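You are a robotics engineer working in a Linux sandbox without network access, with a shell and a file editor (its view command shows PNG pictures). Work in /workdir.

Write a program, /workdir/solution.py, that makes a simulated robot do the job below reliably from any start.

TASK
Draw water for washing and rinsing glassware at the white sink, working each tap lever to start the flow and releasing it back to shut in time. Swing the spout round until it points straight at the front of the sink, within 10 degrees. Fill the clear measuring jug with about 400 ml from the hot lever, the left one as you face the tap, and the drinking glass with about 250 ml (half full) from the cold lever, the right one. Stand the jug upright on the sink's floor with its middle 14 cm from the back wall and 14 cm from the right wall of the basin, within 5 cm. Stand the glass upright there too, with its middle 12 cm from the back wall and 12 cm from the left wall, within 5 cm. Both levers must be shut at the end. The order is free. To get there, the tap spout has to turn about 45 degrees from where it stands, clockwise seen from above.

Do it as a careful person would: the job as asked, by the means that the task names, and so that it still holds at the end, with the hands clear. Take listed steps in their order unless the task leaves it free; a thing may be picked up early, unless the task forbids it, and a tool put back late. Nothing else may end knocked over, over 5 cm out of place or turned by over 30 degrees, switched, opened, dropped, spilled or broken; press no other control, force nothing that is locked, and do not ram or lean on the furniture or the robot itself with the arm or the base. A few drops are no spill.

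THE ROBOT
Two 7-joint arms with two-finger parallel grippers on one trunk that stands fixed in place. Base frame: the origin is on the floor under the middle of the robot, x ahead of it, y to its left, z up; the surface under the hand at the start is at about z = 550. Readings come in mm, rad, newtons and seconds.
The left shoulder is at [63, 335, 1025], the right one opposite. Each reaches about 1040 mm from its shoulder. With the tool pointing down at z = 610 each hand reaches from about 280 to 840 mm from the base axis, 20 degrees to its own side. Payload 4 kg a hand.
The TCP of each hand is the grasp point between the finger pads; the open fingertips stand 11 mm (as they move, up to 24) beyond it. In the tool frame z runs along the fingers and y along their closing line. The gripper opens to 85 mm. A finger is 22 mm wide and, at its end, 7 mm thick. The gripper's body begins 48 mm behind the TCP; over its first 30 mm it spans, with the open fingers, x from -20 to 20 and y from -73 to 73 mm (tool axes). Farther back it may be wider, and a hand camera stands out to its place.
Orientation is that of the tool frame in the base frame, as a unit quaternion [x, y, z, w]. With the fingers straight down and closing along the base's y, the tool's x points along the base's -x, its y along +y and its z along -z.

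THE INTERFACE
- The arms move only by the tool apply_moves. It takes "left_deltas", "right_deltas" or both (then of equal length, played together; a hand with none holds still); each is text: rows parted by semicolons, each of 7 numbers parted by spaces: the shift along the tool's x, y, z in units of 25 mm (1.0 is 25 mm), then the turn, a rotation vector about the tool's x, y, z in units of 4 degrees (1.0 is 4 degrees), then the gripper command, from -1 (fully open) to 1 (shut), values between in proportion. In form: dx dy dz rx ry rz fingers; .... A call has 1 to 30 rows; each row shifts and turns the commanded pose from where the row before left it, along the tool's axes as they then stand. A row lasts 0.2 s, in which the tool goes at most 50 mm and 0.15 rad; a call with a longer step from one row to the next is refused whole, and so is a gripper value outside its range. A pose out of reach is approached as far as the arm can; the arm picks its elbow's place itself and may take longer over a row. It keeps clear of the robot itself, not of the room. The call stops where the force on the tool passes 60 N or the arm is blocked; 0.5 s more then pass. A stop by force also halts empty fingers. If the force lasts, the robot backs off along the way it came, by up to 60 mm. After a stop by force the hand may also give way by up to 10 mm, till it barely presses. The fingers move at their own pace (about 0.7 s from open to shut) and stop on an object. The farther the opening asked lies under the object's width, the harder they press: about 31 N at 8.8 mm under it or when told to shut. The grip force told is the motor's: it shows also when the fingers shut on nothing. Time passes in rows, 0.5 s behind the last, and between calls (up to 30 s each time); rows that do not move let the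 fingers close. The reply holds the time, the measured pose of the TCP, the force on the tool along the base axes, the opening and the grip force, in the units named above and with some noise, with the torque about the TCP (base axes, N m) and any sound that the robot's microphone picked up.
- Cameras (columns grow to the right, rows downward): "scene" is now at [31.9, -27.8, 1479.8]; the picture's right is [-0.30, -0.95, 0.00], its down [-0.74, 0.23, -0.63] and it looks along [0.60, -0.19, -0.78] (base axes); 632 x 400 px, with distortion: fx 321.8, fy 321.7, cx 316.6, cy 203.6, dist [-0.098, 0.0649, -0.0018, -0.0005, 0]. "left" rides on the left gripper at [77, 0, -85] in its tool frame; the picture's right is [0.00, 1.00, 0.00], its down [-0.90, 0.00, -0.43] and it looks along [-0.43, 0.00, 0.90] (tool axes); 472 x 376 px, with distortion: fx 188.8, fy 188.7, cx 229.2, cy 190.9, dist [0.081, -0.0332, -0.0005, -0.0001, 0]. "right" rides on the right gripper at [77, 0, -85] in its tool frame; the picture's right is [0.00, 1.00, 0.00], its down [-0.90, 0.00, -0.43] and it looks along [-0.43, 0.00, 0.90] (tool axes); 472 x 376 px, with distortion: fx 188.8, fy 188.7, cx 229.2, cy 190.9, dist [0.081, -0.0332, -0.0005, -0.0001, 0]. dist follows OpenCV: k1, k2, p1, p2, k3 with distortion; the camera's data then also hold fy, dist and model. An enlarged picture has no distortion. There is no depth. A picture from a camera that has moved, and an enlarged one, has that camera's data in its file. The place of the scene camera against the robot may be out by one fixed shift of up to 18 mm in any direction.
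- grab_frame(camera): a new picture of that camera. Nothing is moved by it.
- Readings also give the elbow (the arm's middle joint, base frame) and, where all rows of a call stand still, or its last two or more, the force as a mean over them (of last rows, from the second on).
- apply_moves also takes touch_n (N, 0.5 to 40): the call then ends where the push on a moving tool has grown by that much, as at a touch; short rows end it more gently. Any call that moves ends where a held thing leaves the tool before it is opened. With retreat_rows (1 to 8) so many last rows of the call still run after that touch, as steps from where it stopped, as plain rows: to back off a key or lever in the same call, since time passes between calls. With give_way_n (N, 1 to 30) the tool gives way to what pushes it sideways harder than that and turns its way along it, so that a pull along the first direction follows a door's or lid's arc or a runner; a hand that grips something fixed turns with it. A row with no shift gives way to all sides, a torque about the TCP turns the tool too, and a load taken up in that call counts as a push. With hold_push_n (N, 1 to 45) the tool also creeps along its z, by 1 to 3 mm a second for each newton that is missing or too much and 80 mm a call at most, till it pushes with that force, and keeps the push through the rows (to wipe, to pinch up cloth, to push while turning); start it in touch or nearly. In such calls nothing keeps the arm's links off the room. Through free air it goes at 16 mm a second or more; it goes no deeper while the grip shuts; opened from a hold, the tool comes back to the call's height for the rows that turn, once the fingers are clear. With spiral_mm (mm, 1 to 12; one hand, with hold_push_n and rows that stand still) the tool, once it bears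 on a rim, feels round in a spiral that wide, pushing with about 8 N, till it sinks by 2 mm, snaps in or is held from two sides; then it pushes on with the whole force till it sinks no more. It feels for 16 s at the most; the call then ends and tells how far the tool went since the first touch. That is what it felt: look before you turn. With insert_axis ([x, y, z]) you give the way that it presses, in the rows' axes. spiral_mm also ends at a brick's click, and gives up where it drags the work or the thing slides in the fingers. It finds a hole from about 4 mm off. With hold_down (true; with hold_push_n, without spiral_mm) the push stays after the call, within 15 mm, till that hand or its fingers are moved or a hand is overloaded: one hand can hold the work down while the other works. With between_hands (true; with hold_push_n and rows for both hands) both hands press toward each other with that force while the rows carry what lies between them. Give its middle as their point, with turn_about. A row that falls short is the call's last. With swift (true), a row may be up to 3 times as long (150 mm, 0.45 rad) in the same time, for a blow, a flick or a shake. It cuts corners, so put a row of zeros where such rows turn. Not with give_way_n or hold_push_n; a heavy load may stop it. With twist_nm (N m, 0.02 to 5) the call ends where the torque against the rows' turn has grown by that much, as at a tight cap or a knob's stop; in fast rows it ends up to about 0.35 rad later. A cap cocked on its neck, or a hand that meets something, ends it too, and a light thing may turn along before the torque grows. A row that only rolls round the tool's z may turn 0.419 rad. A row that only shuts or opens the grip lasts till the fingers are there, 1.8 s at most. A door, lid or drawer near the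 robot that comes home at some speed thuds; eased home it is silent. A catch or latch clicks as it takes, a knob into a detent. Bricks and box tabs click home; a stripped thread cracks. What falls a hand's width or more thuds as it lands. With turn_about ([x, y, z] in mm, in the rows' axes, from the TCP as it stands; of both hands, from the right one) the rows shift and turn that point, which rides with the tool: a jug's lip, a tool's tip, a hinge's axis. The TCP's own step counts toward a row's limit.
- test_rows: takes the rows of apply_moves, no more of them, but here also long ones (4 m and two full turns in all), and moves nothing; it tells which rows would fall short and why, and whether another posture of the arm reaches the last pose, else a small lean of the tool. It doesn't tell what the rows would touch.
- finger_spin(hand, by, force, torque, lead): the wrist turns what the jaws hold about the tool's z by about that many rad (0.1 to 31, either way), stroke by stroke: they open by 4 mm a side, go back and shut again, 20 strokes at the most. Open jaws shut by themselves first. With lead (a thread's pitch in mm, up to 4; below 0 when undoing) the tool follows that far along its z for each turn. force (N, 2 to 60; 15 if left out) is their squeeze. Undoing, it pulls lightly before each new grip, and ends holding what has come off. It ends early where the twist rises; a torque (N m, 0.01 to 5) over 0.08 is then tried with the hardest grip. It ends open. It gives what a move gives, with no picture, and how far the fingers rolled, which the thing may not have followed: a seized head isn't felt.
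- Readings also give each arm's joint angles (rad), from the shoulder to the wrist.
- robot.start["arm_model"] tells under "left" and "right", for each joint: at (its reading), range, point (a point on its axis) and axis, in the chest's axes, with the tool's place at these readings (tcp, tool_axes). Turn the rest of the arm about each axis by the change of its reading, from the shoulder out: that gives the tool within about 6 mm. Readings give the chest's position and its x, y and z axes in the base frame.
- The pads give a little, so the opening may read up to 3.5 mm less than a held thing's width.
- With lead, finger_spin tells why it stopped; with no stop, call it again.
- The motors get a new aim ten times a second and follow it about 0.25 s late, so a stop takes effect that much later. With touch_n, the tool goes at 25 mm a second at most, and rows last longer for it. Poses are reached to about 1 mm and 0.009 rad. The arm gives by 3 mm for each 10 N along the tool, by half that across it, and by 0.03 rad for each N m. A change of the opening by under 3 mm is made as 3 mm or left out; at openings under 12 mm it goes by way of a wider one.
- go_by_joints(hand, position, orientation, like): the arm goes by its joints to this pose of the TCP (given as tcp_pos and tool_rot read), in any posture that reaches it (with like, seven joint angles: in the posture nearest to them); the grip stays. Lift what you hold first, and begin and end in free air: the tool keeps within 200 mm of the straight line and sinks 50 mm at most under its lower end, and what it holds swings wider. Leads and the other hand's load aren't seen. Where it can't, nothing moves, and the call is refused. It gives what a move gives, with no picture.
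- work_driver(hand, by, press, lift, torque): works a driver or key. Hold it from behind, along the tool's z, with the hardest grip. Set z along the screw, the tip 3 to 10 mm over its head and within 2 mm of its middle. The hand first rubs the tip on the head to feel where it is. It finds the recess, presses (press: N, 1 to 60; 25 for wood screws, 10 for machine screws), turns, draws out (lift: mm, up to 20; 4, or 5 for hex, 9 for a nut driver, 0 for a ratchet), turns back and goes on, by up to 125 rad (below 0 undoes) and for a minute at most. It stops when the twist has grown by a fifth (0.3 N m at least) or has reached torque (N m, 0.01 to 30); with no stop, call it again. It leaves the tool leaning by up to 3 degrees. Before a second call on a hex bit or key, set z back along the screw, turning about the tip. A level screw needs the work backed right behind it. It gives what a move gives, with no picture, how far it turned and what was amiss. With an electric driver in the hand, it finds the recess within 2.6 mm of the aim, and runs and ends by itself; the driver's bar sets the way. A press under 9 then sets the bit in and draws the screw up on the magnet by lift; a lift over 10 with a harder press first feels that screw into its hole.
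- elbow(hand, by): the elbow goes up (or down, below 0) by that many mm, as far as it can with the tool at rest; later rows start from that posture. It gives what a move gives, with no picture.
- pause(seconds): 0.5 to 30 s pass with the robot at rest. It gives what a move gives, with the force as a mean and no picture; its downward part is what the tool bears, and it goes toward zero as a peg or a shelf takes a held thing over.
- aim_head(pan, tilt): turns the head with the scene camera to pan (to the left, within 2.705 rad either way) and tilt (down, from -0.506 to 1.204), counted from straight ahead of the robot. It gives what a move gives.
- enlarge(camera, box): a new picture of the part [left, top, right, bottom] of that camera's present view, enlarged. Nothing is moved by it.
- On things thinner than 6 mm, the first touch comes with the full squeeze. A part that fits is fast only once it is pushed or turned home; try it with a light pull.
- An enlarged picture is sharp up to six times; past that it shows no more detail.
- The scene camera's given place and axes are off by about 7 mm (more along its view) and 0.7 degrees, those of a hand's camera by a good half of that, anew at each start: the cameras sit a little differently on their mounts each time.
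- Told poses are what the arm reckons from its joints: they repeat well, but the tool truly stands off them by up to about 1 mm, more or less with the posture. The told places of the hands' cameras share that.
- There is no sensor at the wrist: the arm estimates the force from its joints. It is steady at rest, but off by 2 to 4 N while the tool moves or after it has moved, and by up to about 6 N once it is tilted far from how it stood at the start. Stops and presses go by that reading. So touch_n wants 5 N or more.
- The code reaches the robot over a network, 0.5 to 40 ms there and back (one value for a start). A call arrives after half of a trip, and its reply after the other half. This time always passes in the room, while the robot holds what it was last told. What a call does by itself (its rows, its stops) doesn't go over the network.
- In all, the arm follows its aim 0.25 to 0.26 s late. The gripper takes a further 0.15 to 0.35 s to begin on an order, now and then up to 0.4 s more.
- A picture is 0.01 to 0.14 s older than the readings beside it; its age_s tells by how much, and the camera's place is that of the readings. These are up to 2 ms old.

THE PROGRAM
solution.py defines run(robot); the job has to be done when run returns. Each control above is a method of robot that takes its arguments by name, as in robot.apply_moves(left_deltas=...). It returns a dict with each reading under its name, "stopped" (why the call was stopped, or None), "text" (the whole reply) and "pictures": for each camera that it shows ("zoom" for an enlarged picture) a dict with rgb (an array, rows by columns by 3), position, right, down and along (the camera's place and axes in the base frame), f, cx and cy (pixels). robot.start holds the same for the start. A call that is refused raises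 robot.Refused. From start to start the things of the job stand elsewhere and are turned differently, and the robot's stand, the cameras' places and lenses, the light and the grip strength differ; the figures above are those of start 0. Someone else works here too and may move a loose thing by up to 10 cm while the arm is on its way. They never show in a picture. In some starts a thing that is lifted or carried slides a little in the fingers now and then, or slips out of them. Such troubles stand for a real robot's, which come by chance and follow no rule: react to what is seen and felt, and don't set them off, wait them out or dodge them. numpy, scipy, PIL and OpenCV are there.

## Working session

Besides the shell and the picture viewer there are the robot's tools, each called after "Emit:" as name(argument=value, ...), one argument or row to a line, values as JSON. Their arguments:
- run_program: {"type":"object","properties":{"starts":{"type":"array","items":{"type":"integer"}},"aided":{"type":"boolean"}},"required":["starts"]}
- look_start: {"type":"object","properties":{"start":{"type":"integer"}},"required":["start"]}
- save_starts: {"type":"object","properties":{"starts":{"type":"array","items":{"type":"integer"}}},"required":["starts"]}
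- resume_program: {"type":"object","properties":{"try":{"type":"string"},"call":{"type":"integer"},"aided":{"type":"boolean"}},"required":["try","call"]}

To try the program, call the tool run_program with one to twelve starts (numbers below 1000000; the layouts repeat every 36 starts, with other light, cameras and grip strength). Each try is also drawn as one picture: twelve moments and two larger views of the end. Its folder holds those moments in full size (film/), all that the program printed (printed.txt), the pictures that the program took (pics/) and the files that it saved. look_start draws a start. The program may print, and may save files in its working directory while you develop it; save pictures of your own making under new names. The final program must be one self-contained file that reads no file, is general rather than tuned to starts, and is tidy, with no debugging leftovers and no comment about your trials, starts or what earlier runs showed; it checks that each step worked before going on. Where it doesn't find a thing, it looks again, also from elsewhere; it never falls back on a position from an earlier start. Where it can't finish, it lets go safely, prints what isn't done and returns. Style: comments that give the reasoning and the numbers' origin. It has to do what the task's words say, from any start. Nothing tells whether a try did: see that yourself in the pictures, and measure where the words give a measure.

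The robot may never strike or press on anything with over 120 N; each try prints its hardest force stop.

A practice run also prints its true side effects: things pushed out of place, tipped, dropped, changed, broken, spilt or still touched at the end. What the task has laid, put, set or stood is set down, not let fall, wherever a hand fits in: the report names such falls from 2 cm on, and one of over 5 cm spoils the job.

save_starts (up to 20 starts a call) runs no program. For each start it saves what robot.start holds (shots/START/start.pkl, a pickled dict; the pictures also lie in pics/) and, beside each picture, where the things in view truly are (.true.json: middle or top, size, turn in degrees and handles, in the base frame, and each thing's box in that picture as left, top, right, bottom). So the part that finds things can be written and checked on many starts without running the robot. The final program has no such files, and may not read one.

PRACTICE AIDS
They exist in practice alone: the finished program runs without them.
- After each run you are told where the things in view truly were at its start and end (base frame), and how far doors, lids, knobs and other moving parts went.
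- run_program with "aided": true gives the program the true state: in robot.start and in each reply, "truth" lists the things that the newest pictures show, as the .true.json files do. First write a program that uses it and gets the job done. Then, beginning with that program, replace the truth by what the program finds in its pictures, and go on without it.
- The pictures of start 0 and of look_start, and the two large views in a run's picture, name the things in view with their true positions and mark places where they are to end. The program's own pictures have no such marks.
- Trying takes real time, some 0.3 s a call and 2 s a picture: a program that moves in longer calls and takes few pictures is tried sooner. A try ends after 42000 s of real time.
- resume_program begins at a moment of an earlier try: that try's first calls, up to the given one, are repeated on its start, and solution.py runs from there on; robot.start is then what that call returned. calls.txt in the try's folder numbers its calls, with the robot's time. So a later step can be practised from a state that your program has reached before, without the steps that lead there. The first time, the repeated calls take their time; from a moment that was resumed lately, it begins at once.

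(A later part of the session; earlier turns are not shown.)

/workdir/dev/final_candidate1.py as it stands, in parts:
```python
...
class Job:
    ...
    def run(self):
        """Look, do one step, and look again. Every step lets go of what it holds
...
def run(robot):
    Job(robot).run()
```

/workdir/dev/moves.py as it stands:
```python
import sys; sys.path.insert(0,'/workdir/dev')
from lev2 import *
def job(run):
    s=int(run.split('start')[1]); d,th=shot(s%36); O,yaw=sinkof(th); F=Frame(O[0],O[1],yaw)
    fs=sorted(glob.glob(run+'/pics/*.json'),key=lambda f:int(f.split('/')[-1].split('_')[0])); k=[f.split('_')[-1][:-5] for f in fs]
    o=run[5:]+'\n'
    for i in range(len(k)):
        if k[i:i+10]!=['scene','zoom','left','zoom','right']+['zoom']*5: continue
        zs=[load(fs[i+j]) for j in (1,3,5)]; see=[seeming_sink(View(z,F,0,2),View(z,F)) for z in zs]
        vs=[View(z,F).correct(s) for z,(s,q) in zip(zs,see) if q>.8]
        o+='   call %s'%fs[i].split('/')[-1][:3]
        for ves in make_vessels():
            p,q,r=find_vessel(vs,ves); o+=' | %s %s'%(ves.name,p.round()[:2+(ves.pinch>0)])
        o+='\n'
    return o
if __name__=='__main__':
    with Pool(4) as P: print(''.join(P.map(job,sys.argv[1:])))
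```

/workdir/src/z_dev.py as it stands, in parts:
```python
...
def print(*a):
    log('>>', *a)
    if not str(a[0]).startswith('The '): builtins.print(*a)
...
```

```bash
cd /workdir && OMP_NUM_THREADS=1 python dev/lev2.py 'runs/022_*'; OMP_NUM_THREADS=1 python dev/moves.py runs/022_start4025 runs/022_start4028 runs/022_start4035; for r in 4025 4028; do ls runs/022_start$r/pics | grep png | tr '\n' ' ' | sed 's/.png//g' | cut -c900-; echo; done
```

```text
022_start4025 al 1.5 1.5 1.4 | glass at [ 97. 130.] level 80 r 32 (0.06) = 261 ml | jug at [  70. -114.] level 60 r 51 (0.13) = 398 ml
022_start4026 al 1.5 1.6 1.5 | glass at [ 96. 131.] level 80 r 32 (0.06) = 263 ml | jug at [  90. -124.] level 60 r 52 (0.13) = 397 ml
022_start4027 al 1.5 1.5 1.4 | glass at [102. 134.] level 82 r 32 (0.07) = 270 ml | jug at [ 83. -96.] level 60 r 51 (0.11) = 402 ml
022_start4028 al 1.6 1.3 1.4 | glass at [ 99. 132.] level 78 r 32 (0.06) = 256 ml | jug at [  72. -125.] level 60 r 52 (0.13) = 402 ml
022_start4029 al 1.5 1.5 1.4 | glass at [ 98. 130.] level 81 r 32 (0.07) = 265 ml | jug at [  76. -128.] level 58 r 52 (0.13) = 384 ml
022_start4030 al 1.6 1.5 1.6 | glass at [ 96. 132.] level 79 r 32 (0.07) = 261 ml | jug at [ 84. -94.] level 60 r 51 (0.12) = 405 ml
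022_start4031 al 1.7 1.6 1.4 | glass at [ 98. 130.] level 80 r 32 (0.06) = 263 ml | jug at [  92. -103.] level 61 r 52 (0.12) = 407 ml
022_start4032 al 1.5 1.6 1.1 | glass at [ 98. 134.] level 81 r 32 (0.06) = 267 ml | jug at [ 97. -96.] level 58 r 52 (0.12) = 384 ml
022_start4033 al 1.5 1.5 1.2 | glass at [ 99. 132.] level 80 r 32 (0.07) = 263 ml | jug at [  90. -104.] level 59 r 52 (0.12) = 395 ml
022_start4034 al 1.7 1.5 1.4 | glass at [ 97. 133.] level 76 r 32 (0.05) = 250 ml | jug at [ 87. -98.] level 62 r 50 (0.11) = 420 ml
022_start4035 al 1.5 1.5 1.4 | glass at [100. 131.] level 79 r 32 (0.07) = 259 ml | jug at [  80. -128.] level 60 r 52 (0.13) = 400 ml
022_start4036 al 1.5 1.4 1.3 | glass at [ 99. 130.] level 79 r 32 (0.07) = 259 ml | jug at [  91. -118.] level 56 r 52 (0.11) = 374 ml
022_start4025
   call 026 | glass [-17.  89.] | jug [  -4. -149.    4.]
   call 061 | glass [-17.  90.] | jug [  -4. -149.    4.]
   call 171 | glass [ 98. 130.] | jug [  -4. -149.    4.]
   call 201 | glass [ 97. 130.] | jug [  50. -175.    4.]
   call 240 | glass [ 97. 130.] | jug [  64. -150.   14.]
   call 353 | glass [ 97. 130.] | jug [  70. -114.   14.]
022_start4028
   call 026 | glass [-130.  140.] | jug [  42. -144.   80.]
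   call 069 | glass [-130.  140.] | jug [  42. -143.   80.]
   call 181 | glass [ 99. 132.] | jug [  42. -143.   80.]
   call 291 | glass [ 98. 132.] | jug [107. -11. 112.]
   call 336 | glass [ 99. 132.] | jug [  72. -125.   76.]
022_start4035
   call 026 | glass [ 83. 116.] | jug [ -22. -124.   20.]
   call 064 | glass [ 83. 116.] | jug [ -22. -125.   20.]
   call 175 | glass [ 99. 130.] | jug [ -22. -124.   20.]
   call 202 | glass [ 99. 130.] | jug [-74. -94.  21.]
   call 316 | glass [100. 131.] | jug [  80. -128.  102.]

_right 227_right 229_right 240_scene 241_zoom 242_left 243_zoom 244_right 245_zoom 246_zoom 247_zoom 248_zoom 249_zoom 255_scene 256_zoom 257_left 258_zoom 259_zoom 260_zoom 261_right 262_right 266_right 268_right 270_right 272_right 275_right 277_right 287_right 325_scene 326_zoom 327_left 328_zoom 329_zoom 330_zoom 331_right 332_right 334_right 336_right 338_right 340_right 342_right 353_scene 354_zoom 355_left 356_zoom 357_right 358_zoom 359_zoom 360_zoom 361_zoom 362_zoom 

oom 293_left 294_zoom 295_right 296_zoom 297_zoom 298_zoom 299_zoom 300_zoom 305_scene 306_zoom 307_left 308_zoom 309_zoom 310_zoom 311_right 312_right 316_right 318_right 320_right 322_right 324_right 326_right 336_scene 337_zoom 338_left 339_zoom 340_right 341_zoom 342_zoom 343_zoom 344_zoom 345_zoom 
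```

```bash
cd /workdir && python - <<'EOF'
import cv2,glob,numpy as np
def sheet(run,lo_,hi_,pick):
    fs=sorted(glob.glob('/workdir/runs/%s/pics/*_right.png'%run))
    fs=[f for f in fs if lo_<int(f.split('/')[-1][:3])<hi_]; print(run,[f.split('/')[-1][:3] for f in fs])
    ims=[]
    for f in [fs[i] for i in pick]:
        im=cv2.imread(f).astype(float); lo,hi=np.percentile(im,[1,99.5]); im=np.clip((im-lo)*255/(hi-lo),0,255).astype(np.uint8).copy(); cv2.putText(im,run[-4:]+' '+f.split('/')[-1],(5,20),0,.6,(0,255,255),2); ims.append(im)
    return np.hstack(ims)
cv2.imwrite('/tmp/s.png',np.vstack([sheet('022_start4025',210,240,[2,-2,-1]),sheet('022_start4028',190,291,[2,-4,-1])]))
EOF
```

```text
022_start4025 ['222', '223', '227', '229']
022_start4028 ['203', '204', '208', '211', '213', '215', '217', '219', '233', '281', '282']
```

View /tmp/s.png

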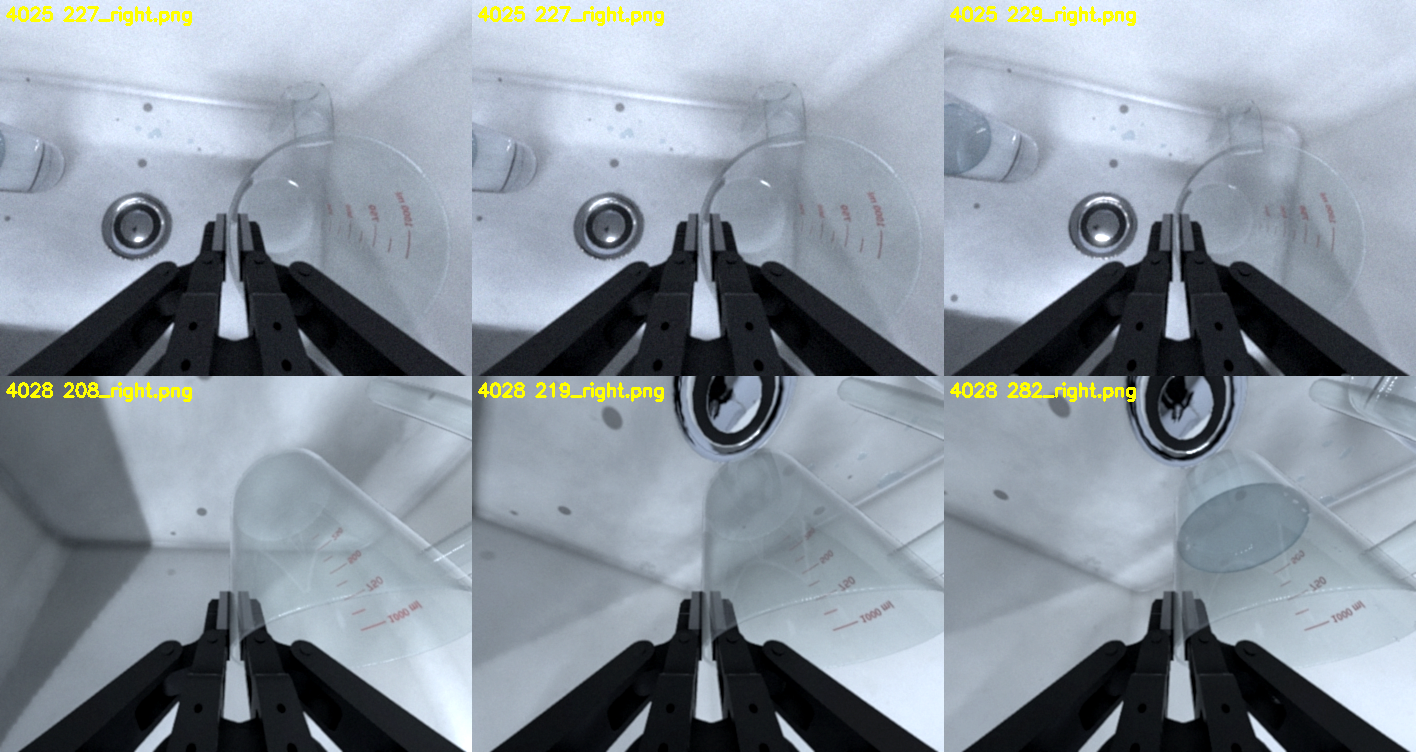

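```bash
cd /workdir && md5sum solution.py runs/02[012]_*/solution.py | awk '{print $1}' | sort | uniq -c; grep -nE "open\(|pickle|imread|imwrite|truth|trial|debug|TODO|np\.load|np\.save" solution.py; grep -n "^import\|^from" solution.py; cat runs/02[012]_*/printed.txt | sed 's/[0-9]\+/N/g' | sort | uniq -c
```

```text
     37 6e29ff9f732b53e4e4aeebe33b3de7e7
1222:        lever.open()
1379:    def open(self):
13:from dataclasses import dataclass
14:from functools import cached_property
16:import cv2
17:import numpy as np
18:from scipy.spatial.transform import Rotation
     36 Done.
     36 The glass holds about N ml.
     36 The jug holds about N ml.
      3 Trouble: the jug has slid N mm in the fingers.
      9 Trouble: the jug is no longer where it stood.
```

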